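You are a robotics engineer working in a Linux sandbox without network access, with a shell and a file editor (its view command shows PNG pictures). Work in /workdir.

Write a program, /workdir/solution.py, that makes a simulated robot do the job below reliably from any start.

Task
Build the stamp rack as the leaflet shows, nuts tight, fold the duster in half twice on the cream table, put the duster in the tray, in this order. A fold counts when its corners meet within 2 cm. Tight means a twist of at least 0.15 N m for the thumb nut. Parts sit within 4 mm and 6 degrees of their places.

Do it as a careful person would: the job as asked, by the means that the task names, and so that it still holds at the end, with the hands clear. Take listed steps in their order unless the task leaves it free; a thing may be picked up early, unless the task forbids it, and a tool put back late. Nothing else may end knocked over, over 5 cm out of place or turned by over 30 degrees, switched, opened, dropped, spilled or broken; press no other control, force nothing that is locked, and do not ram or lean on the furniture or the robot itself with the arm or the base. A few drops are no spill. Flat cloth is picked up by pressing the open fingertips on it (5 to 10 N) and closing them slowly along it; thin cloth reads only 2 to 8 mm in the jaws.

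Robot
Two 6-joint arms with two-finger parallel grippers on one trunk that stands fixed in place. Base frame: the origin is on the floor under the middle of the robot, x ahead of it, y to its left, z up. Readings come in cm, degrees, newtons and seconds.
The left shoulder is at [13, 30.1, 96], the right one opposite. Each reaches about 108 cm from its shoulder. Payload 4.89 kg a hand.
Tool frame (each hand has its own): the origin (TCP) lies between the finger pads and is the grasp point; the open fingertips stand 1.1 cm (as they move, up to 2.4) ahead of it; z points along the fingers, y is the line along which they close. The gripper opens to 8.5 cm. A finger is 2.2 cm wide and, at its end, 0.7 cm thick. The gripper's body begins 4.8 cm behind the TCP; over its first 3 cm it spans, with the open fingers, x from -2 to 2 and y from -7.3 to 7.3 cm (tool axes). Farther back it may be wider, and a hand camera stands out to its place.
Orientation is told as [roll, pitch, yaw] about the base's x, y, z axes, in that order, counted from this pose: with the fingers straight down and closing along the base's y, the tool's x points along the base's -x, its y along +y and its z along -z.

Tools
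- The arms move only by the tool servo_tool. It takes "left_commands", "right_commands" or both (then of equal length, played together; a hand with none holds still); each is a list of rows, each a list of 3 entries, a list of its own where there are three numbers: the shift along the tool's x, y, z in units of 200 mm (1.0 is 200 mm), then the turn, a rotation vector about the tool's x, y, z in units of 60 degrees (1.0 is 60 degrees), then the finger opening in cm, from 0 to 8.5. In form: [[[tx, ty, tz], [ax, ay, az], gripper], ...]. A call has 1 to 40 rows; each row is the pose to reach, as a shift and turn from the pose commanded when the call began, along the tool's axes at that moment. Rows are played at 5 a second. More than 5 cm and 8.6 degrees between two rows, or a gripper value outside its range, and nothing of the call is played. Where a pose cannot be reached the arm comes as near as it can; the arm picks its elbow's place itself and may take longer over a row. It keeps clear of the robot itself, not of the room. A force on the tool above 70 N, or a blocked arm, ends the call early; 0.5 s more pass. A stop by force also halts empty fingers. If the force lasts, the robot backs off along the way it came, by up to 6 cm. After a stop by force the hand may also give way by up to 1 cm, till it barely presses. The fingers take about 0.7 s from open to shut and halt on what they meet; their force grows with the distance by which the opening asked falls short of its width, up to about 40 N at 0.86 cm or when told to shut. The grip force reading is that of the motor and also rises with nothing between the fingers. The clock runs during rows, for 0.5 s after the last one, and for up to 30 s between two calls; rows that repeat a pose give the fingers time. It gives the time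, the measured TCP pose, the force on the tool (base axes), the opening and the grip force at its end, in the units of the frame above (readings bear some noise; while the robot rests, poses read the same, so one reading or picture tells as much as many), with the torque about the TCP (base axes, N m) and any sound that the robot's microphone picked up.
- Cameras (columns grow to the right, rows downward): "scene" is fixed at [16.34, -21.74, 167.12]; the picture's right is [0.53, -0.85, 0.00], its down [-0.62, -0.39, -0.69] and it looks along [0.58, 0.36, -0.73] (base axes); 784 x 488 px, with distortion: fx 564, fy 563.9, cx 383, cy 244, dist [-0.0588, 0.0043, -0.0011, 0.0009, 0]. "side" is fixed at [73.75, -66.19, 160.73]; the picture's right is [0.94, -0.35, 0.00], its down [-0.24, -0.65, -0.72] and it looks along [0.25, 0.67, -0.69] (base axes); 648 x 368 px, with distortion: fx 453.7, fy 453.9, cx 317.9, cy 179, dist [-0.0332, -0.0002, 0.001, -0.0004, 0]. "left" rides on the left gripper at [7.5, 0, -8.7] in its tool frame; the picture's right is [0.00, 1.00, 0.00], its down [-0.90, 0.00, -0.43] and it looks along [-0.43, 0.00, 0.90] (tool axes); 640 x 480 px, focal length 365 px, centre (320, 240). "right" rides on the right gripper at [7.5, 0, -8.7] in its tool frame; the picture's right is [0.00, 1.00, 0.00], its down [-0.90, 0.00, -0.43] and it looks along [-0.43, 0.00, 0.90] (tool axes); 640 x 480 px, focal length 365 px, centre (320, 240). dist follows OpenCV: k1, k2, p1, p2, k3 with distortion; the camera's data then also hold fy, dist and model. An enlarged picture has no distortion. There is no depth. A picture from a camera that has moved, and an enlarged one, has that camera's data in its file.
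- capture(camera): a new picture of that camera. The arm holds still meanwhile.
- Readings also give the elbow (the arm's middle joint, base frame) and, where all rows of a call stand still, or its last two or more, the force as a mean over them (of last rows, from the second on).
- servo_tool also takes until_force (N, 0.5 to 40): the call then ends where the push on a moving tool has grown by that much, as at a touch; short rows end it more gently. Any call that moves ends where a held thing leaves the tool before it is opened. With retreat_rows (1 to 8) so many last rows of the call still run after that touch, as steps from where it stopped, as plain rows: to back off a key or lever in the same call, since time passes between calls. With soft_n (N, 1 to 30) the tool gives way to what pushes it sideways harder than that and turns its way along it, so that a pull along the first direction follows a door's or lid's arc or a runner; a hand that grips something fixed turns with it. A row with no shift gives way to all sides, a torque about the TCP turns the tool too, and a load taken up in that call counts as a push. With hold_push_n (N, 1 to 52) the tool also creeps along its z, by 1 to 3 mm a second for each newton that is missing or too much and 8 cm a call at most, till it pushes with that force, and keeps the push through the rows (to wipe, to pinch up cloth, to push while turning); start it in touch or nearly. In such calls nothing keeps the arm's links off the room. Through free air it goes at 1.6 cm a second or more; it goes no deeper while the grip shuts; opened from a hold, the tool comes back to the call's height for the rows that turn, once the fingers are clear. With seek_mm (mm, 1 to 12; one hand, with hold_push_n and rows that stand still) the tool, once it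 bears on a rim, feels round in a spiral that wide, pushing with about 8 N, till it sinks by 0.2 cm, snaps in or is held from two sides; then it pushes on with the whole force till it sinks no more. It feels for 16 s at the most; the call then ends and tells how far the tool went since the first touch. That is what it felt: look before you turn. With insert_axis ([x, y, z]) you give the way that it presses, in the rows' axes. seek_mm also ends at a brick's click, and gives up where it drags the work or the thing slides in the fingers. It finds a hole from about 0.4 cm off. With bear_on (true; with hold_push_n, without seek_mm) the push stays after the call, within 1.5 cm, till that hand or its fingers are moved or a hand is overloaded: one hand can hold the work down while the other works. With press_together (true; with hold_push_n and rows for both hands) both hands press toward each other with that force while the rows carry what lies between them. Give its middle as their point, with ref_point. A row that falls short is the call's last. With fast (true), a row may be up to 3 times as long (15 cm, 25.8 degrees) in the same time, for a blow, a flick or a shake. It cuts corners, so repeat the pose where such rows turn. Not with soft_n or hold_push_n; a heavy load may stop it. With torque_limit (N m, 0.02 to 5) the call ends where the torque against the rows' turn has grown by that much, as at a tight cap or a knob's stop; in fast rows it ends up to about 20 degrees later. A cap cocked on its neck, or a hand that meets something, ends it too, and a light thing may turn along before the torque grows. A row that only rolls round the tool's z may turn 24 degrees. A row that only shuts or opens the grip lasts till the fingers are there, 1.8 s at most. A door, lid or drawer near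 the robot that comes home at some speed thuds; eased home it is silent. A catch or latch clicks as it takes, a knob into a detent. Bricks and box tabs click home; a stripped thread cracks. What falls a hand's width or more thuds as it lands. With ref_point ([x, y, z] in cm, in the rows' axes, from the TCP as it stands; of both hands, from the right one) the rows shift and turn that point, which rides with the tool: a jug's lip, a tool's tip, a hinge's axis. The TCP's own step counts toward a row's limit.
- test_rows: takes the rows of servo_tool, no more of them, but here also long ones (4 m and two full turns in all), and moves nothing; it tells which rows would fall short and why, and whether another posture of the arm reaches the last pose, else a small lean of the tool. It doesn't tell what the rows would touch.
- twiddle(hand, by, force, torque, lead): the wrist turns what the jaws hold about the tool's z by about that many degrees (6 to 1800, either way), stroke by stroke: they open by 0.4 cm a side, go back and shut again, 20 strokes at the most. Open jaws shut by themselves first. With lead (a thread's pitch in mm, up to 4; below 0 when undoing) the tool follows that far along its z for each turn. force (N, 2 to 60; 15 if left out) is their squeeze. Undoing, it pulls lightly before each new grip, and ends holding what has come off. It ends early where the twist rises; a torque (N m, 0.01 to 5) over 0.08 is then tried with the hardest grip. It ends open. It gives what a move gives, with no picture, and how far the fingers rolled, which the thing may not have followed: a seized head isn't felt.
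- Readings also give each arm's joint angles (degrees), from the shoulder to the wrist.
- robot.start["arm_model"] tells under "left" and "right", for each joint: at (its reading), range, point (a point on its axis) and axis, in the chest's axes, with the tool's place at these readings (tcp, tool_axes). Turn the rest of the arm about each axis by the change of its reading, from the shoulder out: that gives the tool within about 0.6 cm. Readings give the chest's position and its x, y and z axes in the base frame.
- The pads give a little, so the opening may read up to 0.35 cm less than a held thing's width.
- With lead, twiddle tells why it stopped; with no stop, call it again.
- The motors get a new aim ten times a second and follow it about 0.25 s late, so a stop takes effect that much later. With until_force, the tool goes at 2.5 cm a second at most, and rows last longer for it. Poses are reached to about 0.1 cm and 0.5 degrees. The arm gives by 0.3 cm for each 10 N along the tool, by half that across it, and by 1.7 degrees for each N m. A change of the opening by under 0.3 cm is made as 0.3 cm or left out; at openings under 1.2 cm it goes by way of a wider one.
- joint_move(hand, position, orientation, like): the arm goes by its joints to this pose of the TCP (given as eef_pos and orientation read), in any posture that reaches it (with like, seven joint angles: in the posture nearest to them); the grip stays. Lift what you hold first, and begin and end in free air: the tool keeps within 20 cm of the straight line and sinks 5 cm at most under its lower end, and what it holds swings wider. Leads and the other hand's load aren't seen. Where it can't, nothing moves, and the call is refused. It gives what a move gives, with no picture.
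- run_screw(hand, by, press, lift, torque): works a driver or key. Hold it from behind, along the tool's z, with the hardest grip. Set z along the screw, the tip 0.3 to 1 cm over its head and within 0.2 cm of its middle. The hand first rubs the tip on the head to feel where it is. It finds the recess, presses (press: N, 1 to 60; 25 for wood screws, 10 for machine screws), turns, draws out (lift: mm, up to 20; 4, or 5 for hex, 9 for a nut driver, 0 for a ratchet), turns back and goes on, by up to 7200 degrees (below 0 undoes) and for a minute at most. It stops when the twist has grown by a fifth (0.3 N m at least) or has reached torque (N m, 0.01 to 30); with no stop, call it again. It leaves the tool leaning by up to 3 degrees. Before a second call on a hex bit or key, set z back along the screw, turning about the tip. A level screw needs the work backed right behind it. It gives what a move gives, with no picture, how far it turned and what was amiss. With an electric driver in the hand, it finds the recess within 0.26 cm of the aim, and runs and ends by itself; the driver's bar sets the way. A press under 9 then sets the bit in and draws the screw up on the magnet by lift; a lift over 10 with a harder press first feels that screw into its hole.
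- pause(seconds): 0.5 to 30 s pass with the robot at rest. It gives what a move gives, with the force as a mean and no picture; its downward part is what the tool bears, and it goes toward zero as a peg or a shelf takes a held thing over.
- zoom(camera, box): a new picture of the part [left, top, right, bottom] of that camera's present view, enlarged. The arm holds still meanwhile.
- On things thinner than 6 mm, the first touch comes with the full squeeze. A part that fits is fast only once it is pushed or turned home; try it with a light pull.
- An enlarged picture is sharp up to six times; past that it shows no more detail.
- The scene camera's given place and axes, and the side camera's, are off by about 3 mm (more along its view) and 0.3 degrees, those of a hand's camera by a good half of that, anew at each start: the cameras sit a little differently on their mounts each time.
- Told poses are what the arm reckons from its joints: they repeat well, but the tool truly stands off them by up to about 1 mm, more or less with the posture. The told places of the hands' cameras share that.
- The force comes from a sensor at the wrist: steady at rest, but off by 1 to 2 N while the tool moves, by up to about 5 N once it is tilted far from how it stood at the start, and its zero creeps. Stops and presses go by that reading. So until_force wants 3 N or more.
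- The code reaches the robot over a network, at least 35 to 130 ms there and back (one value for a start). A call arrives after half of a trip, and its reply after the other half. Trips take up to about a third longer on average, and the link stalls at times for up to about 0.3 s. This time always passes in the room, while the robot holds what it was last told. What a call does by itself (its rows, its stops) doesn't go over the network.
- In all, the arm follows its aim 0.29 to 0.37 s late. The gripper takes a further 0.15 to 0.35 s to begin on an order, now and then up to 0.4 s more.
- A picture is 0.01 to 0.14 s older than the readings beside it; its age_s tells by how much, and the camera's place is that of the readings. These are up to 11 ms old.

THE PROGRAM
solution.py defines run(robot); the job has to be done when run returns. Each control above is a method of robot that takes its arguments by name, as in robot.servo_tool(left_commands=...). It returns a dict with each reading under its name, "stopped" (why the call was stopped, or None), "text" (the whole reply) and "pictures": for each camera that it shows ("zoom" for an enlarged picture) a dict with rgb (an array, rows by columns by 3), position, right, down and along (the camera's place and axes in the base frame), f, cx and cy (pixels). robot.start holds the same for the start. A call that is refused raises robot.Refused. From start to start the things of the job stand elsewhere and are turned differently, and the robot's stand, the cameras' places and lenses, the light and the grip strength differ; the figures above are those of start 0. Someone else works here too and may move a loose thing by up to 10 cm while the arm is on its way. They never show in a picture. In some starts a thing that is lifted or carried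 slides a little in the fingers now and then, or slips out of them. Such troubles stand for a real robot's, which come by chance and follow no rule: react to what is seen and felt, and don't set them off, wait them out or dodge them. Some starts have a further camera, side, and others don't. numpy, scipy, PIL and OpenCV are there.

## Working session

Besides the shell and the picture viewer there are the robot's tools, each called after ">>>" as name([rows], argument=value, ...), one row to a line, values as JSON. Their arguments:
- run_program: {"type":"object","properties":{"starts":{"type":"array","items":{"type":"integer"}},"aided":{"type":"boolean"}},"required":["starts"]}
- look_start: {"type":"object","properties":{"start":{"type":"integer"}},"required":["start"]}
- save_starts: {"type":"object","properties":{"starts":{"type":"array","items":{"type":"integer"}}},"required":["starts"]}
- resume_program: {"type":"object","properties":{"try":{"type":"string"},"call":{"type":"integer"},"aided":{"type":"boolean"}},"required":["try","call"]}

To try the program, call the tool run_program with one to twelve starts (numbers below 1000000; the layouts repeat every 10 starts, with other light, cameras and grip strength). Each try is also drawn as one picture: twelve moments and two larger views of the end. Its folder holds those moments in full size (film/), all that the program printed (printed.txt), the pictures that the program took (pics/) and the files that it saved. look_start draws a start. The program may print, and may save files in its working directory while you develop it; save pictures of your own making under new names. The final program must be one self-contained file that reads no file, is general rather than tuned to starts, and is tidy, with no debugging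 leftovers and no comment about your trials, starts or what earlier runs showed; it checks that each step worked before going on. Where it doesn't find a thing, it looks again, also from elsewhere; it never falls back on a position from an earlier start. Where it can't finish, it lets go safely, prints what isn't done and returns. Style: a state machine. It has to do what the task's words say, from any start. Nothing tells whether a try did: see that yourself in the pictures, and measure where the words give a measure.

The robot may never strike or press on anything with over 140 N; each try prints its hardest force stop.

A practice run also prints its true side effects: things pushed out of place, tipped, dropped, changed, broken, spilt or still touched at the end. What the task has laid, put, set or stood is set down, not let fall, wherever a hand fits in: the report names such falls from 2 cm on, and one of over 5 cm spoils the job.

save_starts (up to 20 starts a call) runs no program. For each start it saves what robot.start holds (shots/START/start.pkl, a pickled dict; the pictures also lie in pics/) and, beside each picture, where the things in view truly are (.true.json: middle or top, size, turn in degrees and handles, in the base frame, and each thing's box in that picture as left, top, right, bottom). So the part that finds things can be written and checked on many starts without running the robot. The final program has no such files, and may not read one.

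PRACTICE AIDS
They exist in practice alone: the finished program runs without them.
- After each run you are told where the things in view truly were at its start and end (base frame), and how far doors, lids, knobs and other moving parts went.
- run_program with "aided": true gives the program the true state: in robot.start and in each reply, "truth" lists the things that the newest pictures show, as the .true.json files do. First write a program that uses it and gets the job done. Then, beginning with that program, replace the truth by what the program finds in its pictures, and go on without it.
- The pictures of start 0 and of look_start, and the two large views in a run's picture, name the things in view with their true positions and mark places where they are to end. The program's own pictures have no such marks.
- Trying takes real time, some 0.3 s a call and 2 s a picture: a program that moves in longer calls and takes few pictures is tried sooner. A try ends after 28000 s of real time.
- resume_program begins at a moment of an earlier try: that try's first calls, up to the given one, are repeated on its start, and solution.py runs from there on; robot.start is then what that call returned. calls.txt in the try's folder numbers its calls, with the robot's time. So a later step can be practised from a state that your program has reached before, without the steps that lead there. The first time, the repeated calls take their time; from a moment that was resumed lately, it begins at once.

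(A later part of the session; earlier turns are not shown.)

>>> run_program(starts=[160,161,162,163,164,165,166,167,168,169,170,171], aided=true)

```text
start 160: the program ran to its end; ended at 1126 s after 592 calls; force stops 0; side effects: none; picture: runs/047_start160/film.png
truly, at the start (base frame, cm): stamp rack base middle [90.7, 48.0, 75.1], turned -90.0 degrees; small ink pad middle [90.5, 68.0, 74.8], turned -90.0 degrees; rack post middle [81.5, 69.0, 80.0], turned -90.0 degrees; rack post middle [81.5, 51.0, 80.0], turned -90.0 degrees; slotted bar middle [67.5, 60.0, 76.9], turned -90.0 degrees; round stamp middle [80.5, 60.0, 78.5], turned -90.0 degrees; round stamp middle [73.7, 43.9, 76.9], turned -76.0 degrees; round stamp middle [80.5, 64.6, 78.5], turned -90.0 degrees; thumb nut middle [83.6, 73.4, 74.7], turned -115.0 degrees; thumb nut middle [62.2, 51.2, 74.7], turned -169.0 degrees; stamp knob middle [87.6, 62.7, 75.1], turned -34.0 degrees; stamp knob middle [74.0, 60.0, 76.7], turned 90.0 degrees; stamp knob middle [76.1, 52.8, 76.7], turned -120.0 degrees; duster middle [82.4, 24.0, 75.9], its own corners [[76.5, 17.2, 74.1], [73.1, 26.1, 75.0], [86.7, 27.1, 74.1], [90.4, 15.4, 74.1]], 32% lying open; cream table top [98.5, 29.0, 74.0], turned -90.0 degrees; duster tray top [82.2, -10.0, 74.4], turned -65.0 degrees
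truly, at the end (base frame, cm): stamp rack base middle [90.3, 48.4, 75.1], turned -91.0 degrees; small ink pad middle [90.3, 48.4, 76.4], turned -91.0 degrees; rack post middle [90.5, 57.2, 80.2], turned -93.0 degrees; rack post middle [90.2, 39.6, 80.2], turned -93.0 degrees; slotted bar middle [90.1, 48.4, 84.7], turned -91.0 degrees; round stamp middle [90.5, 53.3, 83.2], turned -88.0 degrees; round stamp middle [90.3, 48.3, 83.2], turned -91.0 degrees; round stamp middle [90.3, 43.3, 83.2], turned -90.0 degrees; thumb nut middle [90.5, 57.2, 85.7], turned 151.0 degrees; thumb nut middle [90.2, 39.6, 85.7], turned 173.0 degrees; stamp knob middle [90.3, 43.3, 86.4], turned 70.0 degrees; stamp knob middle [90.5, 53.3, 86.4], turned 148.0 degrees; stamp knob middle [90.3, 48.3, 86.4], turned -46.0 degrees; duster middle [83.8, -8.6, 74.9], its own corners [[83.0, -18.3, 76.1], [82.8, -17.4, 74.5], [83.2, -18.9, 75.1], [82.6, -18.3, 76.0]], 26% lying open; cream table top [98.5, 29.0, 74.0], turned -90.0 degrees; duster tray top [82.2, -10.0, 74.4], turned -65.0 degrees
[446 807s] >> packet 221 17.8x13.5 [2.  2.6 3.4 3.7 4.2 5.2]
[446 807s] >> fold_twice: the folded duster is out of shape (17.8 by 13.5 cm)
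[453 819s] >> view 0 227 17.7x15.0 [2.  2.6 3.4 3.7 4.2 5.2]
[541 1017s] >> view 22 684 36.1x20.4 [15.3 16.1 34.4 35.5 37.4 39.2]
[558 1057s] >> strip 424 36.2x12.4 [ 0.7  1.4 34.6 35.2 35.4 36. ]
[574 1089s] >> packet 216 17.8x12.8 [0.7 1.4 1.5 1.6 2.3 2.3]
[591 1123s] >> tray 212 17.8x12.7 [0.4 1.2 1.2 1.7 1.8 1.8]
[592 1126s] >> The job is done.
[592 1126s] >> END real 1832 pics 165

start 161: the program ran to its end; ended at 975 s after 545 calls; force stops 0; side effects: none; picture: runs/047_start161/film.png
truly, at the start (base frame, cm): stamp rack base middle [95.4, 47.2, 75.1], turned -90.0 degrees; small ink pad middle [97.6, 65.9, 74.8], turned -70.0 degrees; rack post middle [86.5, 64.0, 80.0], turned -90.0 degrees; rack post middle [86.5, 46.0, 80.0], turned -90.0 degrees; slotted bar middle [72.5, 55.0, 76.9], turned -90.0 degrees; round stamp middle [85.5, 55.0, 78.5], turned -90.0 degrees; round stamp middle [78.8, 63.8, 78.5], turned 44.0 degrees; round stamp middle [85.5, 59.6, 78.5], turned -90.0 degrees; thumb nut middle [74.1, 39.8, 74.7], turned 69.0 degrees; thumb nut middle [85.4, 39.1, 74.7], turned -44.0 degrees; stamp knob middle [97.0, 71.2, 75.1], turned 21.0 degrees; stamp knob middle [79.0, 55.0, 76.7], turned 90.0 degrees; stamp knob middle [65.2, 52.0, 75.1], turned -142.0 degrees; duster middle [83.2, 11.2, 75.8], its own corners [[77.2, 2.0, 74.1], [75.5, 13.2, 75.9], [88.6, 15.6, 74.1], [93.4, 7.1, 74.4]], 29% lying open; cream table top [103.5, 24.0, 74.0], turned -90.0 degrees; duster tray top [81.7, -15.4, 74.4], turned -84.0 degrees
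truly, at the end (base frame, cm): stamp rack base middle [93.8, 44.9, 75.1], turned -92.0 degrees; small ink pad middle [93.9, 44.9, 76.4], turned 87.0 degrees; rack post middle [94.2, 53.7, 80.2], turned -95.0 degrees; rack post middle [93.5, 36.1, 80.2], turned -95.0 degrees; slotted bar middle [93.6, 45.0, 84.7], turned -92.0 degrees; round stamp middle [94.0, 50.0, 83.2], turned -96.0 degrees; round stamp middle [93.8, 45.0, 83.2], turned -95.0 degrees; round stamp middle [93.7, 40.0, 83.2], turned -90.0 degrees; thumb nut middle [93.5, 36.1, 85.7], turned -35.0 degrees; thumb nut middle [94.2, 53.7, 85.7], turned -62.0 degrees; stamp knob middle [93.7, 40.0, 86.4], turned 92.0 degrees; stamp knob middle [94.0, 50.0, 86.4], turned 162.0 degrees; stamp knob middle [93.8, 45.0, 86.4], turned -85.0 degrees; duster middle [84.2, -14.0, 74.9], its own corners [[79.7, -23.1, 75.2], [79.7, -22.6, 74.5], [79.7, -23.2, 74.6], [79.6, -23.2, 75.0]], 26% lying open; cream table top [103.5, 24.0, 74.0], turned -90.0 degrees; duster tray top [81.7, -15.4, 74.4], turned -84.0 degrees
[428 712s] >> view 0 235 19.1x17.2 [ 9.8 11.5 13.4 17.  17.7 19. ]
[434 726s] >> lift_duster: the duster is not in the fingers
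[439 737s] >> view 0 234 17.8x17.3 [11.  11.4 13.5 15.8 18.  18.6]
[494 863s] >> view 22 681 35.8x20.1 [15.1 16.7 34.  35.6 37.4 39.1]
[511 906s] >> strip 425 36.1x12.6 [ 0.8  1.3 34.8 35.2 35.5 35.9]
[527 938s] >> packet 215 17.7x12.8 [0.5 0.5 0.9 0.9 1.2 1.3]
[544 973s] >> tray 212 17.6x12.8 [0.2 0.4 0.6 0.6 0.8 0.9]
[545 975s] >> The job is done.
[545 975s] >> END real 1360 pics 162

start 162: the program ran to its end; ended at 2045 s after 1086 calls; force stops 0; side effects: duster is still touched; picture: runs/047_start162/film.png
truly, at the start (base frame, cm): stamp rack base middle [94.9, 41.6, 75.1], turned -91.0 degrees; small ink pad middle [89.6, 62.4, 74.8], turned -101.0 degrees; rack post middle [81.5, 64.0, 80.0], turned -90.0 degrees; rack post middle [81.5, 46.0, 80.0], turned -90.0 degrees; slotted bar middle [67.5, 55.0, 76.9], turned -90.0 degrees; round stamp middle [80.5, 55.0, 78.5], turned -90.0 degrees; round stamp middle [86.8, 53.0, 75.4], turned -180.0 degrees; round stamp middle [80.5, 59.6, 78.5], turned -90.0 degrees; thumb nut middle [71.3, 68.7, 75.2], turned 179.0 degrees; thumb nut middle [88.4, 72.0, 74.7], turned -73.0 degrees; stamp knob middle [76.8, 43.4, 76.7], turned 3.0 degrees; stamp knob middle [74.0, 55.0, 76.7], turned 90.0 degrees; stamp knob middle [60.2, 53.9, 75.1], turned 81.0 degrees; duster middle [86.0, 9.7, 76.0], its own corners [[78.9, 2.6, 74.1], [79.4, 14.1, 76.5], [92.1, 12.5, 74.1], [92.6, 1.4, 74.2]], 29% lying open; cream table top [98.5, 24.0, 74.0], turned -90.0 degrees; duster tray top [77.7, -13.9, 74.4], turned -51.0 degrees
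truly, at the end (base frame, cm): stamp rack base middle [94.6, 41.9, 75.1], turned -90.0 degrees; small ink pad middle [94.5, 42.0, 76.4], turned -90.0 degrees; rack post middle [94.6, 50.7, 80.2], turned -92.0 degrees; rack post middle [94.5, 33.2, 80.2], turned -92.0 degrees; slotted bar middle [94.4, 42.0, 84.7], turned -90.0 degrees; round stamp middle [94.5, 46.9, 83.2], turned -87.0 degrees; round stamp middle [94.5, 41.9, 83.2], turned -92.0 degrees; round stamp middle [94.6, 37.0, 83.2], turned -87.0 degrees; thumb nut middle [94.5, 33.2, 85.7], turned -121.0 degrees; stamp knob middle [94.5, 46.9, 86.4], turned 78.0 degrees; stamp knob middle [94.6, 37.0, 86.4], turned 165.0 degrees; stamp knob middle [94.5, 41.9, 86.4], turned 140.0 degrees; duster middle [73.0, 21.5, 96.3], its own corners [[69.7, 32.3, 83.3], [75.9, 6.0, 101.2], [65.5, 9.1, 90.1], [73.3, 38.6, 102.8]], 33% lying open; cream table top [98.5, 24.0, 74.0], turned -90.0 degrees; duster tray top [78.1, -13.6, 74.4], turned -53.0 degrees; stamp parts board middle [74.5, 55.0, 75.3], turned -90.0 degrees
[935 1752s] >> smoothed 24 836 35.3x24.6 [23.9 24.4 34.4 35.5 42.2 42.8]
[952 1791s] >> strip 419 36.4x12.5 [ 0.8  2.8 34.8 35.3 35.5 36. ]
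[968 1822s] >> packet 234 17.6x13.9 [0.6 2.2 2.2 2.4 2.6 3.6]
[968 1822s] >> fold_twice: the folded duster is out of shape (17.6 by 13.9 cm)
[975 1834s] >> view 0 224 17.5x13.7 [0.6 2.2 2.2 2.4 2.6 3.6]
[1047 1958s] >> catch_corner: the duster does not hang by a corner
[1055 1979s] >> view 0 203 20.4x13.9 [ 4.7  7.7  9.2 10.9 15.5 16.9]
[1086 2045s] >> LIMIT
[1086 2045s] >> END real 3601 pics 298

start 163: the program ran to its end; ended at 1011 s after 576 calls; force stops 0; side effects: none; picture: runs/047_start163/film.png
truly, at the start (base frame, cm): stamp rack base middle [98.6, 39.3, 75.1], turned -97.0 degrees; small ink pad middle [95.9, 57.0, 74.8], turned -95.0 degrees; rack post middle [86.5, 59.0, 80.0], turned -90.0 degrees; rack post middle [86.5, 41.0, 80.0], turned -90.0 degrees; slotted bar middle [72.5, 50.0, 76.9], turned -90.0 degrees; round stamp middle [85.5, 50.0, 78.5], turned -90.0 degrees; round stamp middle [75.9, 35.8, 76.9], turned -66.0 degrees; round stamp middle [85.5, 54.6, 78.5], turned -90.0 degrees; thumb nut middle [88.6, 34.5, 74.7], turned 10.0 degrees; thumb nut middle [79.2, 63.9, 75.2], turned -6.0 degrees; stamp knob middle [82.5, 31.0, 75.1], turned 129.0 degrees; stamp knob middle [79.0, 50.0, 76.7], turned 90.0 degrees; stamp knob middle [94.5, 63.5, 75.1], turned 15.0 degrees; duster middle [92.5, 12.8, 75.7], its own corners [[87.4, 2.7, 74.1], [84.5, 14.2, 76.2], [95.0, 18.3, 74.1], [104.7, 8.1, 74.5]], 36% lying open; cream table top [103.5, 19.0, 74.0], turned -90.0 degrees; duster tray top [85.1, -16.9, 74.4], turned -79.0 degrees
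truly, at the end (base frame, cm): stamp rack base middle [94.0, 39.5, 75.1], turned -92.0 degrees; small ink pad middle [93.9, 39.5, 76.4], turned -92.0 degrees; rack post middle [94.3, 48.3, 80.2], turned -94.0 degrees; rack post middle [93.7, 30.7, 80.2], turned -94.0 degrees; slotted bar middle [93.7, 39.5, 84.7], turned -92.0 degrees; round stamp middle [94.2, 44.5, 83.2], turned -92.0 degrees; round stamp middle [93.9, 39.4, 83.2], turned -91.0 degrees; round stamp middle [93.8, 34.5, 83.2], turned -89.0 degrees; thumb nut middle [93.7, 30.7, 85.7], turned -72.0 degrees; thumb nut middle [94.2, 48.2, 85.7], turned -52.0 degrees; stamp knob middle [93.9, 39.4, 86.4], turned -143.0 degrees; stamp knob middle [94.2, 44.5, 86.4], turned 164.0 degrees; stamp knob middle [93.8, 34.5, 86.4], turned 87.0 degrees; duster middle [87.3, -15.2, 74.8], its own corners [[85.0, -24.9, 74.5], [84.0, -24.9, 75.1], [84.8, -25.2, 74.8], [84.6, -25.0, 74.7]], 27% lying open; cream table top [103.5, 19.0, 74.0], turned -90.0 degrees; duster tray top [85.1, -16.9, 74.4], turned -79.0 degrees
[501 847s] >> view 24 848 35.5x24.7 [24.4 24.4 35.  35.7 42.9 43.1]
[507 861s] >> smooth: the hand stopped on its way (stopped in row 3 (left hand): the held thing left the tool;
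[515 875s] >> view 24 847 35.5x24.5 [24.4 24.6 35.1 35.6 43.  43.1]
[525 897s] >> smoothed 24 849 35.5x24.7 [24.6 24.7 35.  35.6 43.  43.2]
[542 942s] >> strip 420 36.0x12.4 [ 0.3  0.9 35.3 35.4 35.7 35.8]
[558 974s] >> packet 223 17.9x13.2 [0.3 0.7 0.7 1.  1.1 1.7]
[575 1008s] >> tray 215 17.6x12.7 [0.3 0.5 0.5 0.7 0.9 1.2]
[576 1011s] >> The job is done.
[576 1011s] >> END real 1409 pics 177

start 164: the program ran to its end; ended at 1734 s after 962 calls; force stops 0; side effects: none; picture: runs/047_start164/film.png
truly, at the start (base frame, cm): stamp rack base middle [95.8, 41.4, 75.1], turned -93.0 degrees; small ink pad middle [98.2, 61.9, 74.8], turned -83.0 degrees; rack post middle [86.5, 59.0, 80.0], turned -90.0 degrees; rack post middle [86.5, 41.0, 80.0], turned -90.0 degrees; slotted bar middle [72.5, 50.0, 76.9], turned -90.0 degrees; round stamp middle [85.5, 50.0, 78.5], turned -90.0 degrees; round stamp middle [99.4, 65.4, 76.4], turned 156.0 degrees; round stamp middle [85.5, 54.6, 78.5], turned -90.0 degrees; thumb nut middle [82.4, 41.0, 76.3], turned 107.0 degrees; thumb nut middle [64.9, 44.5, 74.7], turned -92.0 degrees; stamp knob middle [87.4, 36.5, 75.1], turned -120.0 degrees; stamp knob middle [79.0, 50.0, 76.7], turned 90.0 degrees; stamp knob middle [72.8, 29.5, 75.2], turned -137.0 degrees; duster middle [86.4, 9.7, 75.6], its own corners [[81.6, 0.6, 74.1], [77.9, 10.7, 74.1], [91.4, 14.9, 74.1], [97.9, 7.7, 74.4]], 33% lying open; cream table top [103.5, 19.0, 74.0], turned -90.0 degrees; duster tray top [86.6, -19.5, 74.4], turned -107.0 degrees
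truly, at the end (base frame, cm): stamp rack base middle [93.5, 35.8, 75.1], turned -90.0 degrees; small ink pad middle [93.5, 35.9, 76.4], turned 90.0 degrees; rack post middle [93.4, 44.6, 80.2], turned -92.0 degrees; rack post middle [93.5, 27.1, 80.2], turned -92.0 degrees; slotted bar middle [93.3, 35.8, 84.7], turned -90.0 degrees; round stamp middle [93.4, 40.8, 83.2], turned -86.0 degrees; round stamp middle [93.5, 35.8, 83.2], turned -88.0 degrees; round stamp middle [93.5, 30.9, 83.2], turned -87.0 degrees; thumb nut middle [93.4, 44.6, 85.7], turned 80.0 degrees; thumb nut middle [93.5, 27.1, 85.7], turned -130.0 degrees; stamp knob middle [93.4, 40.8, 86.4], turned 60.0 degrees; stamp knob middle [93.5, 30.9, 86.4], turned 100.0 degrees; stamp knob middle [93.5, 35.8, 86.4], turned 36.0 degrees; duster middle [91.8, -22.6, 75.3], its own corners [[82.1, -26.6, 74.5], [87.6, -27.0, 75.4], [83.6, -26.5, 75.7], [82.5, -25.9, 75.3]], 25% lying open; cream table top [103.5, 19.0, 74.0], turned -90.0 degrees; duster tray top [90.3, -21.6, 74.4], turned -119.0 degrees
[936 1694s] >> inspect_duster: the hand cannot get at any tip of the duster
[945 1707s] >> view 0 194 17.6x12.8 [1.1 1.3 1.9 4.  5.2 5.6]
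[945 1707s] >> inspect_duster: the hand cannot get at any tip of the duster
[952 1718s] >> view 0 195 17.6x12.7 [1.1 1.3 1.9 4.  5.2 5.6]
[952 1718s] >> inspect_duster: the hand cannot get at any tip of the duster
[961 1731s] >> view 0 195 17.6x12.8 [1.1 1.3 1.9 4.  5.2 5.6]
[961 1731s] >> inspect_duster: the hand cannot get at any tip of the duster
[962 1734s] >> Not done: fold the duster twice, put the duster in the tray.
[962 1734s] >> END real 2301 pics 307

start 165: the program ran to its end; ended at 1242 s after 671 calls; force stops 0; side effects: none; picture: runs/047_start165/film.png
truly, at the start (base frame, cm): stamp rack base middle [91.3, 39.4, 75.1], turned -89.0 degrees; small ink pad middle [92.0, 58.9, 74.8], turned -76.0 degrees; rack post middle [81.5, 59.0, 80.0], turned -90.0 degrees; rack post middle [81.5, 41.0, 80.0], turned -90.0 degrees; slotted bar middle [67.5, 50.0, 76.9], turned -90.0 degrees; round stamp middle [80.5, 50.0, 78.5], turned -90.0 degrees; round stamp middle [85.2, 36.6, 75.6], turned -54.0 degrees; round stamp middle [80.5, 54.6, 78.5], turned -90.0 degrees; thumb nut middle [73.3, 64.3, 74.7], turned 36.0 degrees; thumb nut middle [95.7, 61.8, 74.7], turned -127.0 degrees; stamp knob middle [74.6, 31.4, 75.1], turned 179.0 degrees; stamp knob middle [74.0, 50.0, 76.7], turned 90.0 degrees; stamp knob middle [90.6, 52.9, 75.1], turned 164.0 degrees; duster middle [81.3, 7.0, 75.7], its own corners [[70.6, 1.3, 74.1], [73.6, 13.3, 75.0], [87.1, 8.0, 74.1], [81.7, -0.1, 76.6]], 34% lying open; cream table top [98.5, 19.0, 74.0], turned -90.0 degrees; duster tray top [78.1, -20.2, 74.4], turned -84.0 degrees
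truly, at the end (base frame, cm): stamp rack base middle [90.9, 39.6, 75.1], turned -89.0 degrees; small ink pad middle [90.9, 39.7, 76.4], turned -89.0 degrees; rack post middle [90.8, 48.4, 80.2], turned -91.0 degrees; rack post middle [91.1, 30.8, 80.2], turned -91.0 degrees; slotted bar middle [90.7, 39.7, 84.7], turned -88.0 degrees; round stamp middle [90.8, 44.6, 83.2], turned -86.0 degrees; round stamp middle [90.9, 39.7, 83.2], turned -88.0 degrees; round stamp middle [91.1, 34.6, 83.2], turned -86.0 degrees; thumb nut middle [91.1, 30.8, 85.7], turned -70.0 degrees; thumb nut middle [90.8, 48.4, 85.7], turned -160.0 degrees; stamp knob middle [90.8, 44.6, 86.4], turned -106.0 degrees; stamp knob middle [90.9, 39.7, 86.4], turned 167.0 degrees; stamp knob middle [91.1, 34.6, 86.4], turned -161.0 degrees; duster middle [80.7, -18.6, 74.8], its own corners [[76.7, -28.2, 74.5], [76.4, -27.0, 75.7], [77.1, -27.5, 75.1], [76.5, -28.6, 74.7]], 27% lying open; cream table top [98.5, 19.0, 74.0], turned -90.0 degrees; duster tray top [78.1, -20.2, 74.4], turned -84.0 degrees
[436 727s] >> view 0 269 19.8x18.8 [10.1 11.5 12.4 14.5 15.7 17.8]
[514 892s] >> catch_corner: the duster does not hang by a corner
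[523 915s] >> view 0 182 17.3x14.9 [ 5.1  5.3  9.2  9.7 12.1 15.4]
[620 1132s] >> view 23 741 35.6x21.5 [18.7 18.8 33.6 35.8 38.8 40. ]
[637 1174s] >> strip 425 35.9x12.5 [ 0.9  1.1 35.1 35.2 35.5 35.6]
[653 1206s] >> packet 217 17.9x12.8 [0.9 1.  1.2 1.3 1.8 2. ]
[670 1240s] >> tray 215 17.8x12.7 [0.5 1.  1.  1.3 1.7 1.9]
[671 1242s] >> The job is done.
[671 1242s] >> END real 1948 pics 188

start 166: the program ran to its end; ended at 1562 s after 842 calls; force stops 0; side effects: none; picture: runs/047_start166/film.png
truly, at the start (base frame, cm): stamp rack base middle [92.4, 40.3, 75.1], turned -77.0 degrees; small ink pad middle [91.9, 64.5, 74.8], turned -65.0 degrees; rack post middle [81.5, 64.0, 80.0], turned -90.0 degrees; rack post middle [81.5, 46.0, 80.0], turned -90.0 degrees; slotted bar middle [67.5, 55.0, 76.9], turned -90.0 degrees; round stamp middle [80.5, 55.0, 78.5], turned -90.0 degrees; round stamp middle [69.5, 72.3, 76.9], turned 36.0 degrees; round stamp middle [80.5, 59.6, 78.5], turned -90.0 degrees; thumb nut middle [75.0, 64.5, 76.3], turned 90.0 degrees; thumb nut middle [77.7, 35.4, 74.7], turned -25.0 degrees; stamp knob middle [76.5, 72.7, 75.1], turned 9.0 degrees; stamp knob middle [74.0, 55.0, 76.7], turned 90.0 degrees; stamp knob middle [90.6, 69.9, 75.2], turned -154.0 degrees; duster middle [83.9, 16.7, 75.8], its own corners [[79.1, 6.0, 74.1], [74.8, 15.0, 74.7], [89.9, 22.7, 74.1], [93.0, 15.7, 74.1]], 31% lying open; cream table top [98.5, 24.0, 74.0], turned -90.0 degrees; duster tray top [78.1, -15.1, 74.4], turned -103.0 degrees
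truly, at the end (base frame, cm): stamp rack base middle [92.1, 40.6, 75.1], turned -78.0 degrees; small ink pad middle [92.1, 40.6, 76.4], turned -78.0 degrees; rack post middle [90.3, 49.2, 80.2], turned -81.0 degrees; rack post middle [93.9, 32.0, 80.2], turned -80.0 degrees; slotted bar middle [91.9, 40.5, 84.7], turned -79.0 degrees; round stamp middle [91.1, 45.5, 83.2], turned -75.0 degrees; round stamp middle [92.2, 40.6, 83.2], turned -74.0 degrees; round stamp middle [93.1, 35.7, 83.2], turned -75.0 degrees; thumb nut middle [90.3, 49.2, 85.7], turned 70.0 degrees; thumb nut middle [93.9, 32.0, 85.7], turned -30.0 degrees; stamp knob middle [91.1, 45.5, 86.4], turned -90.0 degrees; stamp knob middle [92.2, 40.6, 86.4], turned -22.0 degrees; stamp knob middle [93.1, 35.7, 86.4], turned -67.0 degrees; duster middle [80.9, -14.4, 74.9], its own corners [[73.8, -22.0, 75.1], [73.7, -21.4, 75.1], [74.5, -21.8, 75.3], [74.1, -21.4, 74.8]], 26% lying open; cream table top [98.5, 24.0, 74.0], turned -90.0 degrees; duster tray top [78.1, -15.1, 74.4], turned -103.0 degrees
[681 1191s] >> view 0 199 19.0x15.2 [ 2.5  5.5 10.2 11.9 12.5 13.7]
[687 1206s] >> lift_duster: the duster is not in the fingers
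[692 1217s] >> view 0 201 20.3x14.9 [ 2.5  5.9 10.2 12.3 12.6 14.1]
[791 1446s] >> view 22 708 35.5x21.5 [15.4 19.6 33.8 35.8 38.7 39.1]
[808 1491s] >> strip 420 36.2x12.5 [ 1.4  1.7 34.  34.6 35.4 36. ]
[824 1524s] >> packet 215 17.8x13.0 [0.6 0.9 1.2 1.2 1.4 1.5]
[841 1559s] >> tray 211 17.6x12.8 [0.5 0.6 0.7 0.8 0.8 0.9]
[842 1562s] >> The job is done.
[842 1562s] >> END real 2179 pics 231

start 167: the program ran to its end; ended at 996 s after 575 calls; force stops 0; side effects: none; picture: runs/047_start167/film.png
truly, at the start (base frame, cm): stamp rack base middle [91.1, 51.8, 75.1], turned -93.0 degrees; small ink pad middle [90.8, 69.1, 74.8], turned -94.0 degrees; rack post middle [81.5, 69.0, 80.0], turned -90.0 degrees; rack post middle [81.5, 51.0, 80.0], turned -90.0 degrees; slotted bar middle [67.5, 60.0, 76.9], turned -90.0 degrees; round stamp middle [80.5, 60.0, 78.5], turned -90.0 degrees; round stamp middle [61.3, 59.9, 76.9], turned 66.0 degrees; round stamp middle [80.5, 64.6, 78.5], turned -90.0 degrees; thumb nut middle [93.1, 76.1, 74.7], turned 141.0 degrees; thumb nut middle [82.5, 54.9, 76.3], turned 74.0 degrees; stamp knob middle [78.8, 43.3, 75.1], turned 36.0 degrees; stamp knob middle [74.0, 60.0, 76.7], turned 90.0 degrees; stamp knob middle [77.8, 77.2, 75.1], turned -104.0 degrees; duster middle [85.2, 24.9, 75.8], its own corners [[79.4, 17.8, 74.1], [76.5, 26.5, 74.6], [91.5, 30.0, 74.1], [90.5, 14.0, 74.1]], 33% lying open; cream table top [98.5, 29.0, 74.0], turned -90.0 degrees; duster tray top [80.0, -9.5, 74.4], turned -87.0 degrees
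truly, at the end (base frame, cm): stamp rack base middle [90.4, 52.1, 75.1], turned -95.0 degrees; small ink pad middle [90.4, 52.1, 76.4], turned -96.0 degrees; rack post middle [91.2, 60.9, 80.2], turned -98.0 degrees; rack post middle [89.5, 43.3, 80.2], turned -97.0 degrees; slotted bar middle [90.1, 52.1, 84.7], turned -95.0 degrees; round stamp middle [90.8, 57.1, 83.2], turned -93.0 degrees; round stamp middle [90.4, 52.0, 83.2], turned -92.0 degrees; round stamp middle [90.0, 47.0, 83.2], turned -93.0 degrees; thumb nut middle [91.2, 60.9, 85.7], turned 88.0 degrees; thumb nut middle [89.5, 43.3, 85.7], turned 84.0 degrees; stamp knob middle [90.8, 57.1, 86.4], turned 106.0 degrees; stamp knob middle [90.4, 52.0, 86.4], turned 145.0 degrees; stamp knob middle [90.0, 47.0, 86.4], turned -49.0 degrees; duster middle [82.8, -8.5, 74.9], its own corners [[79.1, -17.4, 74.7], [77.6, -16.6, 74.8], [78.1, -17.5, 74.5], [77.5, -16.9, 76.7]], 27% lying open; cream table top [98.5, 29.0, 74.0], turned -90.0 degrees; duster tray top [80.0, -9.5, 74.4], turned -87.0 degrees
[205 394s] >> assemble: the red stamp is no longer where it was
[454 737s] >> view 0 260 20.4x17.4 [ 9.2 11.7 15.4 16.  17.2 18.8]
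[514 868s] >> view 24 837 35.5x24.6 [21.8 24.6 34.6 35.5 41.1 42.9]
[524 887s] >> smoothed 24 837 35.5x24.6 [21.8 24.7 34.6 35.5 41.1 42.9]
[541 926s] >> strip 416 36.8x12.5 [ 1.6  2.5 34.5 35.3 35.6 36.5]
[557 958s] >> packet 219 17.9x13.2 [0.5 1.5 1.5 1.9 2.1 2.2]
[574 993s] >> tray 217 17.9x12.8 [1.  1.1 1.7 1.9 2.4 2.6]
[575 996s] >> The job is done.
[575 996s] >> END real 1322 pics 148

start 168: the program ran to its end; ended at 948 s after 535 calls; force stops 0; side effects: none; picture: runs/047_start168/film.png
truly, at the start (base frame, cm): stamp rack base middle [94.6, 53.1, 75.1], turned -90.0 degrees; small ink pad middle [90.1, 70.1, 74.8], turned -88.0 degrees; rack post middle [81.5, 74.0, 80.0], turned -90.0 degrees; rack post middle [81.5, 56.0, 80.0], turned -90.0 degrees; slotted bar middle [67.5, 65.0, 76.9], turned -90.0 degrees; round stamp middle [80.5, 65.0, 78.5], turned -90.0 degrees; round stamp middle [76.0, 50.6, 76.9], turned -86.0 degrees; round stamp middle [80.5, 69.6, 78.5], turned -90.0 degrees; thumb nut middle [91.9, 79.8, 74.7], turned -64.0 degrees; thumb nut middle [60.9, 66.4, 74.7], turned 48.0 degrees; stamp knob middle [68.1, 79.3, 75.1], turned 76.0 degrees; stamp knob middle [74.0, 65.0, 76.7], turned 90.0 degrees; stamp knob middle [84.4, 82.6, 75.1], turned -4.0 degrees; duster middle [78.7, 22.1, 76.0], its own corners [[72.4, 18.0, 74.1], [71.4, 27.4, 75.8], [83.4, 24.0, 74.1], [86.2, 13.7, 74.1]], 31% lying open; cream table top [98.5, 34.0, 74.0], turned -90.0 degrees; duster tray top [76.2, -5.1, 74.4], turned -70.0 degrees
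truly, at the end (base frame, cm): stamp rack base middle [89.7, 46.8, 75.1], turned -79.0 degrees; small ink pad middle [89.8, 46.8, 76.4], turned -79.0 degrees; rack post middle [88.0, 55.4, 80.2], turned -81.0 degrees; rack post middle [91.4, 38.2, 80.2], turned -81.0 degrees; slotted bar middle [89.6, 46.8, 84.7], turned -79.0 degrees; round stamp middle [88.9, 51.7, 83.2], turned -76.0 degrees; round stamp middle [89.8, 46.8, 83.2], turned -76.0 degrees; round stamp middle [90.8, 42.0, 83.2], turned -76.0 degrees; thumb nut middle [88.0, 55.4, 85.7], turned -112.0 degrees; thumb nut middle [91.4, 38.2, 85.7], turned 4.0 degrees; stamp knob middle [89.8, 46.8, 86.4], turned 88.0 degrees; stamp knob middle [88.9, 51.7, 86.4], turned 160.0 degrees; stamp knob middle [90.8, 42.0, 86.4], turned 88.0 degrees; duster middle [78.3, -3.4, 74.8], its own corners [[76.5, -13.4, 74.5], [75.7, -13.2, 75.2], [76.2, -13.4, 74.8], [76.2, -13.4, 74.6]], 27% lying open; cream table top [98.5, 34.0, 74.0], turned -90.0 degrees; duster tray top [76.2, -5.1, 74.4], turned -70.0 degrees
[415 687s] >> view 0 259 18.6x18.3 [ 9.6 10.7 12.5 12.6 14.5 20.2]
[474 814s] >> view 24 842 35.4x24.9 [24.3 24.8 34.8 35.8 43.  43. ]
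[484 837s] >> smoothed 24 843 35.5x25.0 [24.5 24.9 34.7 35.8 43.  43.1]
[501 880s] >> strip 421 36.0x12.5 [ 0.2  0.6 35.6 35.7 35.8 35.9]
[517 912s] >> packet 221 18.1x13.0 [0.2 0.6 0.6 0.7 0.7 1.3]
[534 945s] >> tray 214 17.5x12.7 [0.2 0.3 0.4 0.7 0.8 1.1]
[535 948s] >> The job is done.
[535 948s] >> END real 1315 pics 157

start 169: the program ran to its end; ended at 1134 s after 650 calls; force stops 0; side effects: none; picture: runs/047_start169/film.png
truly, at the start (base frame, cm): stamp rack base middle [93.0, 42.6, 75.1], turned -104.0 degrees; small ink pad middle [90.2, 64.2, 74.8], turned -74.0 degrees; rack post middle [81.5, 64.0, 80.0], turned -90.0 degrees; rack post middle [81.5, 46.0, 80.0], turned -90.0 degrees; slotted bar middle [67.5, 55.0, 76.9], turned -90.0 degrees; round stamp middle [80.5, 55.0, 78.5], turned -90.0 degrees; round stamp middle [74.0, 39.4, 76.9], turned 53.0 degrees; round stamp middle [80.5, 59.6, 78.5], turned -90.0 degrees; thumb nut middle [77.6, 65.6, 76.3], turned 49.0 degrees; thumb nut middle [88.7, 73.3, 74.7], turned 46.0 degrees; stamp knob middle [81.2, 37.2, 75.1], turned 55.0 degrees; stamp knob middle [74.0, 55.0, 76.7], turned 90.0 degrees; stamp knob middle [99.5, 67.4, 75.1], turned -52.0 degrees; duster middle [86.3, 14.2, 75.4], its own corners [[81.3, 7.6, 74.1], [78.2, 16.0, 76.4], [91.8, 19.6, 74.1], [96.5, 11.1, 74.1]], 32% lying open; cream table top [98.5, 24.0, 74.0], turned -90.0 degrees; duster tray top [81.6, -14.4, 74.4], turned -73.0 degrees
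truly, at the end (base frame, cm): stamp rack base middle [92.8, 42.8, 75.1], turned -104.0 degrees; small ink pad middle [92.7, 42.8, 76.4], turned -104.0 degrees; rack post middle [94.9, 51.3, 80.2], turned -106.0 degrees; rack post middle [90.6, 34.3, 80.2], turned -106.0 degrees; slotted bar middle [92.5, 42.9, 84.7], turned -104.0 degrees; round stamp middle [94.0, 47.7, 83.2], turned -102.0 degrees; round stamp middle [92.8, 42.9, 83.2], turned -101.0 degrees; round stamp middle [91.5, 38.0, 83.2], turned -102.0 degrees; thumb nut middle [90.6, 34.3, 85.7], turned 37.0 degrees; thumb nut middle [94.9, 51.3, 85.7], turned 140.0 degrees; stamp knob middle [94.0, 47.7, 86.4], turned 130.0 degrees; stamp knob middle [92.8, 42.9, 86.4], turned 151.0 degrees; stamp knob middle [91.5, 38.0, 86.4], turned -7.0 degrees; duster middle [83.9, -12.6, 74.8], its own corners [[81.7, -22.4, 74.5], [81.3, -22.0, 75.7], [81.6, -22.3, 75.5], [81.6, -22.7, 75.3]], 26% lying open; cream table top [98.5, 24.0, 74.0], turned -90.0 degrees; duster tray top [81.6, -14.4, 74.4], turned -73.0 degrees
[221 350s] >> assemble: the next part is not in sight
[242 374s] >> assemble: the next part is not in sight
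[500 805s] >> view 0 265 20.4x18.1 [ 9.2  9.7 14.3 15.6 15.9 19.1]
[599 1023s] >> view 23 750 35.7x21.7 [18.3 19.  34.3 35.1 39.  39.7]
[616 1065s] >> strip 424 36.0x12.6 [ 0.8  2.2 34.8 34.8 35.3 35.3]
[632 1097s] >> packet 216 17.8x12.8 [0.4 0.5 0.8 1.  1.1 1.6]
[649 1131s] >> tray 211 17.6x12.7 [0.4 0.5 0.9 0.9 1.  1.3]
[650 1134s] >> The job is done.
[650 1134s] >> END real 1562 pics 201

start 170: the program ran to its end; ended at 1582 s after 770 calls; force stops 0; side effects: none; picture: runs/047_start170/film.png
truly, at the start (base frame, cm): stamp rack base middle [90.7, 48.0, 75.1], turned -90.0 degrees; small ink pad middle [90.5, 68.0, 74.8], turned -90.0 degrees; rack post middle [81.5, 69.0, 80.0], turned -90.0 degrees; rack post middle [81.5, 51.0, 80.0], turned -90.0 degrees; slotted bar middle [67.5, 60.0, 76.9], turned -90.0 degrees; round stamp middle [80.5, 60.0, 78.5], turned -90.0 degrees; round stamp middle [73.7, 43.9, 76.9], turned -76.0 degrees; round stamp middle [80.5, 64.6, 78.5], turned -90.0 degrees; thumb nut middle [83.6, 73.4, 74.7], turned -115.0 degrees; thumb nut middle [62.2, 51.2, 74.7], turned -169.0 degrees; stamp knob middle [87.6, 62.7, 75.1], turned -34.0 degrees; stamp knob middle [74.0, 60.0, 76.7], turned 90.0 degrees; stamp knob middle [76.1, 52.8, 76.7], turned -120.0 degrees; duster middle [82.4, 24.0, 75.9], its own corners [[76.5, 17.2, 74.1], [73.1, 26.1, 75.0], [86.7, 27.1, 74.1], [90.4, 15.4, 74.1]], 32% lying open; cream table top [98.5, 29.0, 74.0], turned -90.0 degrees; duster tray top [82.2, -10.0, 74.4], turned -65.0 degrees
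truly, at the end (base frame, cm): stamp rack base middle [90.1, 48.3, 75.1], turned -90.0 degrees; small ink pad middle [90.1, 48.3, 76.4], turned -90.0 degrees; rack post middle [90.1, 57.1, 80.2], turned -92.0 degrees; rack post middle [90.2, 39.5, 80.2], turned -92.0 degrees; slotted bar middle [89.9, 48.3, 84.7], turned -90.0 degrees; round stamp middle [90.1, 53.4, 83.2], turned -88.0 degrees; round stamp middle [90.1, 48.3, 83.2], turned -79.0 degrees; round stamp middle [90.1, 43.3, 83.2], turned -88.0 degrees; thumb nut middle [90.1, 57.1, 85.7], turned 155.0 degrees; thumb nut middle [90.2, 39.5, 85.7], turned 170.0 degrees; stamp knob middle [90.1, 43.3, 86.4], turned 86.0 degrees; stamp knob middle [90.1, 53.4, 86.4], turned 149.0 degrees; stamp knob middle [90.1, 48.3, 86.4], turned -33.0 degrees; duster middle [84.0, -7.7, 74.9], its own corners [[83.0, -18.0, 75.0], [82.8, -17.7, 75.1], [83.5, -17.7, 75.2], [82.8, -17.6, 74.5]], 26% lying open; cream table top [98.5, 29.0, 74.0], turned -90.0 degrees; duster tray top [82.2, -10.0, 74.4], turned -65.0 degrees
[603 1204s] >> lift_duster: the duster is not in the fingers
[608 1214s] >> view 0 139 14.2x12.8 [0.5 1.6 6.2 6.4 6.5 6.9]
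[709 1444s] >> view 24 825 35.5x24.6 [23.5 23.6 33.7 35.5 40.6 43. ]
[719 1468s] >> smoothed 24 830 35.5x24.7 [24.2 24.4 34.1 35.5 41.7 43.1]
[736 1512s] >> strip 414 36.4x12.5 [ 1.2  1.4 34.6 35.2 35.5 36.1]
[752 1545s] >> packet 216 17.8x12.8 [0.4 0.9 0.9 1.  1.  1.1]
[769 1579s] >> tray 211 17.6x12.7 [0.4 0.6 0.6 0.7 0.7 1. ]
[770 1582s] >> The job is done.
[770 1582s] >> END real 2668 pics 211

start 171: the program ran to its end; ended at 1788 s after 1019 calls; force stops 0; side effects: none; picture: runs/047_start171/film.png
truly, at the start (base frame, cm): stamp rack base middle [95.4, 47.2, 75.1], turned -90.0 degrees; small ink pad middle [97.6, 65.9, 74.8], turned -70.0 degrees; rack post middle [86.5, 64.0, 80.0], turned -90.0 degrees; rack post middle [86.5, 46.0, 80.0], turned -90.0 degrees; slotted bar middle [72.5, 55.0, 76.9], turned -90.0 degrees; round stamp middle [85.5, 55.0, 78.5], turned -90.0 degrees; round stamp middle [78.8, 63.8, 78.5], turned 44.0 degrees; round stamp middle [85.5, 59.6, 78.5], turned -90.0 degrees; thumb nut middle [74.1, 39.8, 74.7], turned 69.0 degrees; thumb nut middle [85.4, 39.1, 74.7], turned -44.0 degrees; stamp knob middle [97.0, 71.2, 75.1], turned 21.0 degrees; stamp knob middle [79.0, 55.0, 76.7], turned 90.0 degrees; stamp knob middle [65.2, 52.0, 75.1], turned -142.0 degrees; duster middle [83.2, 11.2, 75.8], its own corners [[77.2, 2.0, 74.1], [75.5, 13.2, 75.9], [88.6, 15.6, 74.1], [93.4, 7.1, 74.4]], 29% lying open; cream table top [103.5, 24.0, 74.0], turned -90.0 degrees; duster tray top [81.7, -15.4, 74.4], turned -84.0 degrees
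truly, at the end (base frame, cm): stamp rack base middle [93.4, 44.7, 75.1], turned -90.0 degrees; small ink pad middle [93.4, 44.8, 76.4], turned 90.0 degrees; rack post middle [93.4, 53.5, 80.2], turned -93.0 degrees; rack post middle [93.3, 35.9, 80.2], turned -92.0 degrees; slotted bar middle [93.1, 44.7, 84.7], turned -91.0 degrees; round stamp middle [93.5, 49.7, 83.2], turned -90.0 degrees; round stamp middle [93.4, 44.6, 83.2], turned -94.0 degrees; round stamp middle [93.3, 39.6, 83.2], turned -88.0 degrees; thumb nut middle [93.4, 53.5, 85.7], turned -93.0 degrees; stamp knob middle [93.3, 39.6, 86.4], turned 95.0 degrees; stamp knob middle [93.5, 49.7, 86.4], turned 164.0 degrees; stamp knob middle [93.4, 44.6, 86.4], turned -83.0 degrees; duster middle [69.3, 12.7, 74.5], its own corners [[63.8, 4.0, 74.2], [64.1, 4.5, 74.8], [64.2, 4.5, 74.6], [64.0, 4.0, 74.6]], 25% lying open; cream table top [103.5, 24.0, 74.0], turned -90.0 degrees; duster tray top [86.9, -10.9, 74.4], turned -107.0 degrees; tray middle [86.9, -10.9, 75.2], turned -107.0 degrees
[989 1764s] >> set_duster_down: the hand stopped on its way (stopped in row 1 (left hand): the arm was blocked
[994 1768s] >> set_duster_down: the hand stopped on its way (stopped in row 1 (left hand): the arm was blocked
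[999 1772s] >> set_duster_down: the hand stopped on its way (stopped in row 1 (left hand): the arm was blocked
[1004 1776s] >> set_duster_down: the hand stopped on its way (stopped in row 1 (left hand): the arm was blocke
[1009 1780s] >> give_up: the hand stopped on its way (stopped in row 1 (left hand): the arm was blocked (arm n
[1014 1784s] >> give_up: the hand stopped on its way (stopped in row 1 (left hand): the arm was blocked (arm n
[1019 1788s] >> give_up: the hand stopped on its way (stopped in row 1 (left hand): the arm was blocked (arm n
[1019 1788s] >> Not done: fold the duster twice, put the duster in the tray.
[1019 1788s] >> END real 2679 pics 241
```

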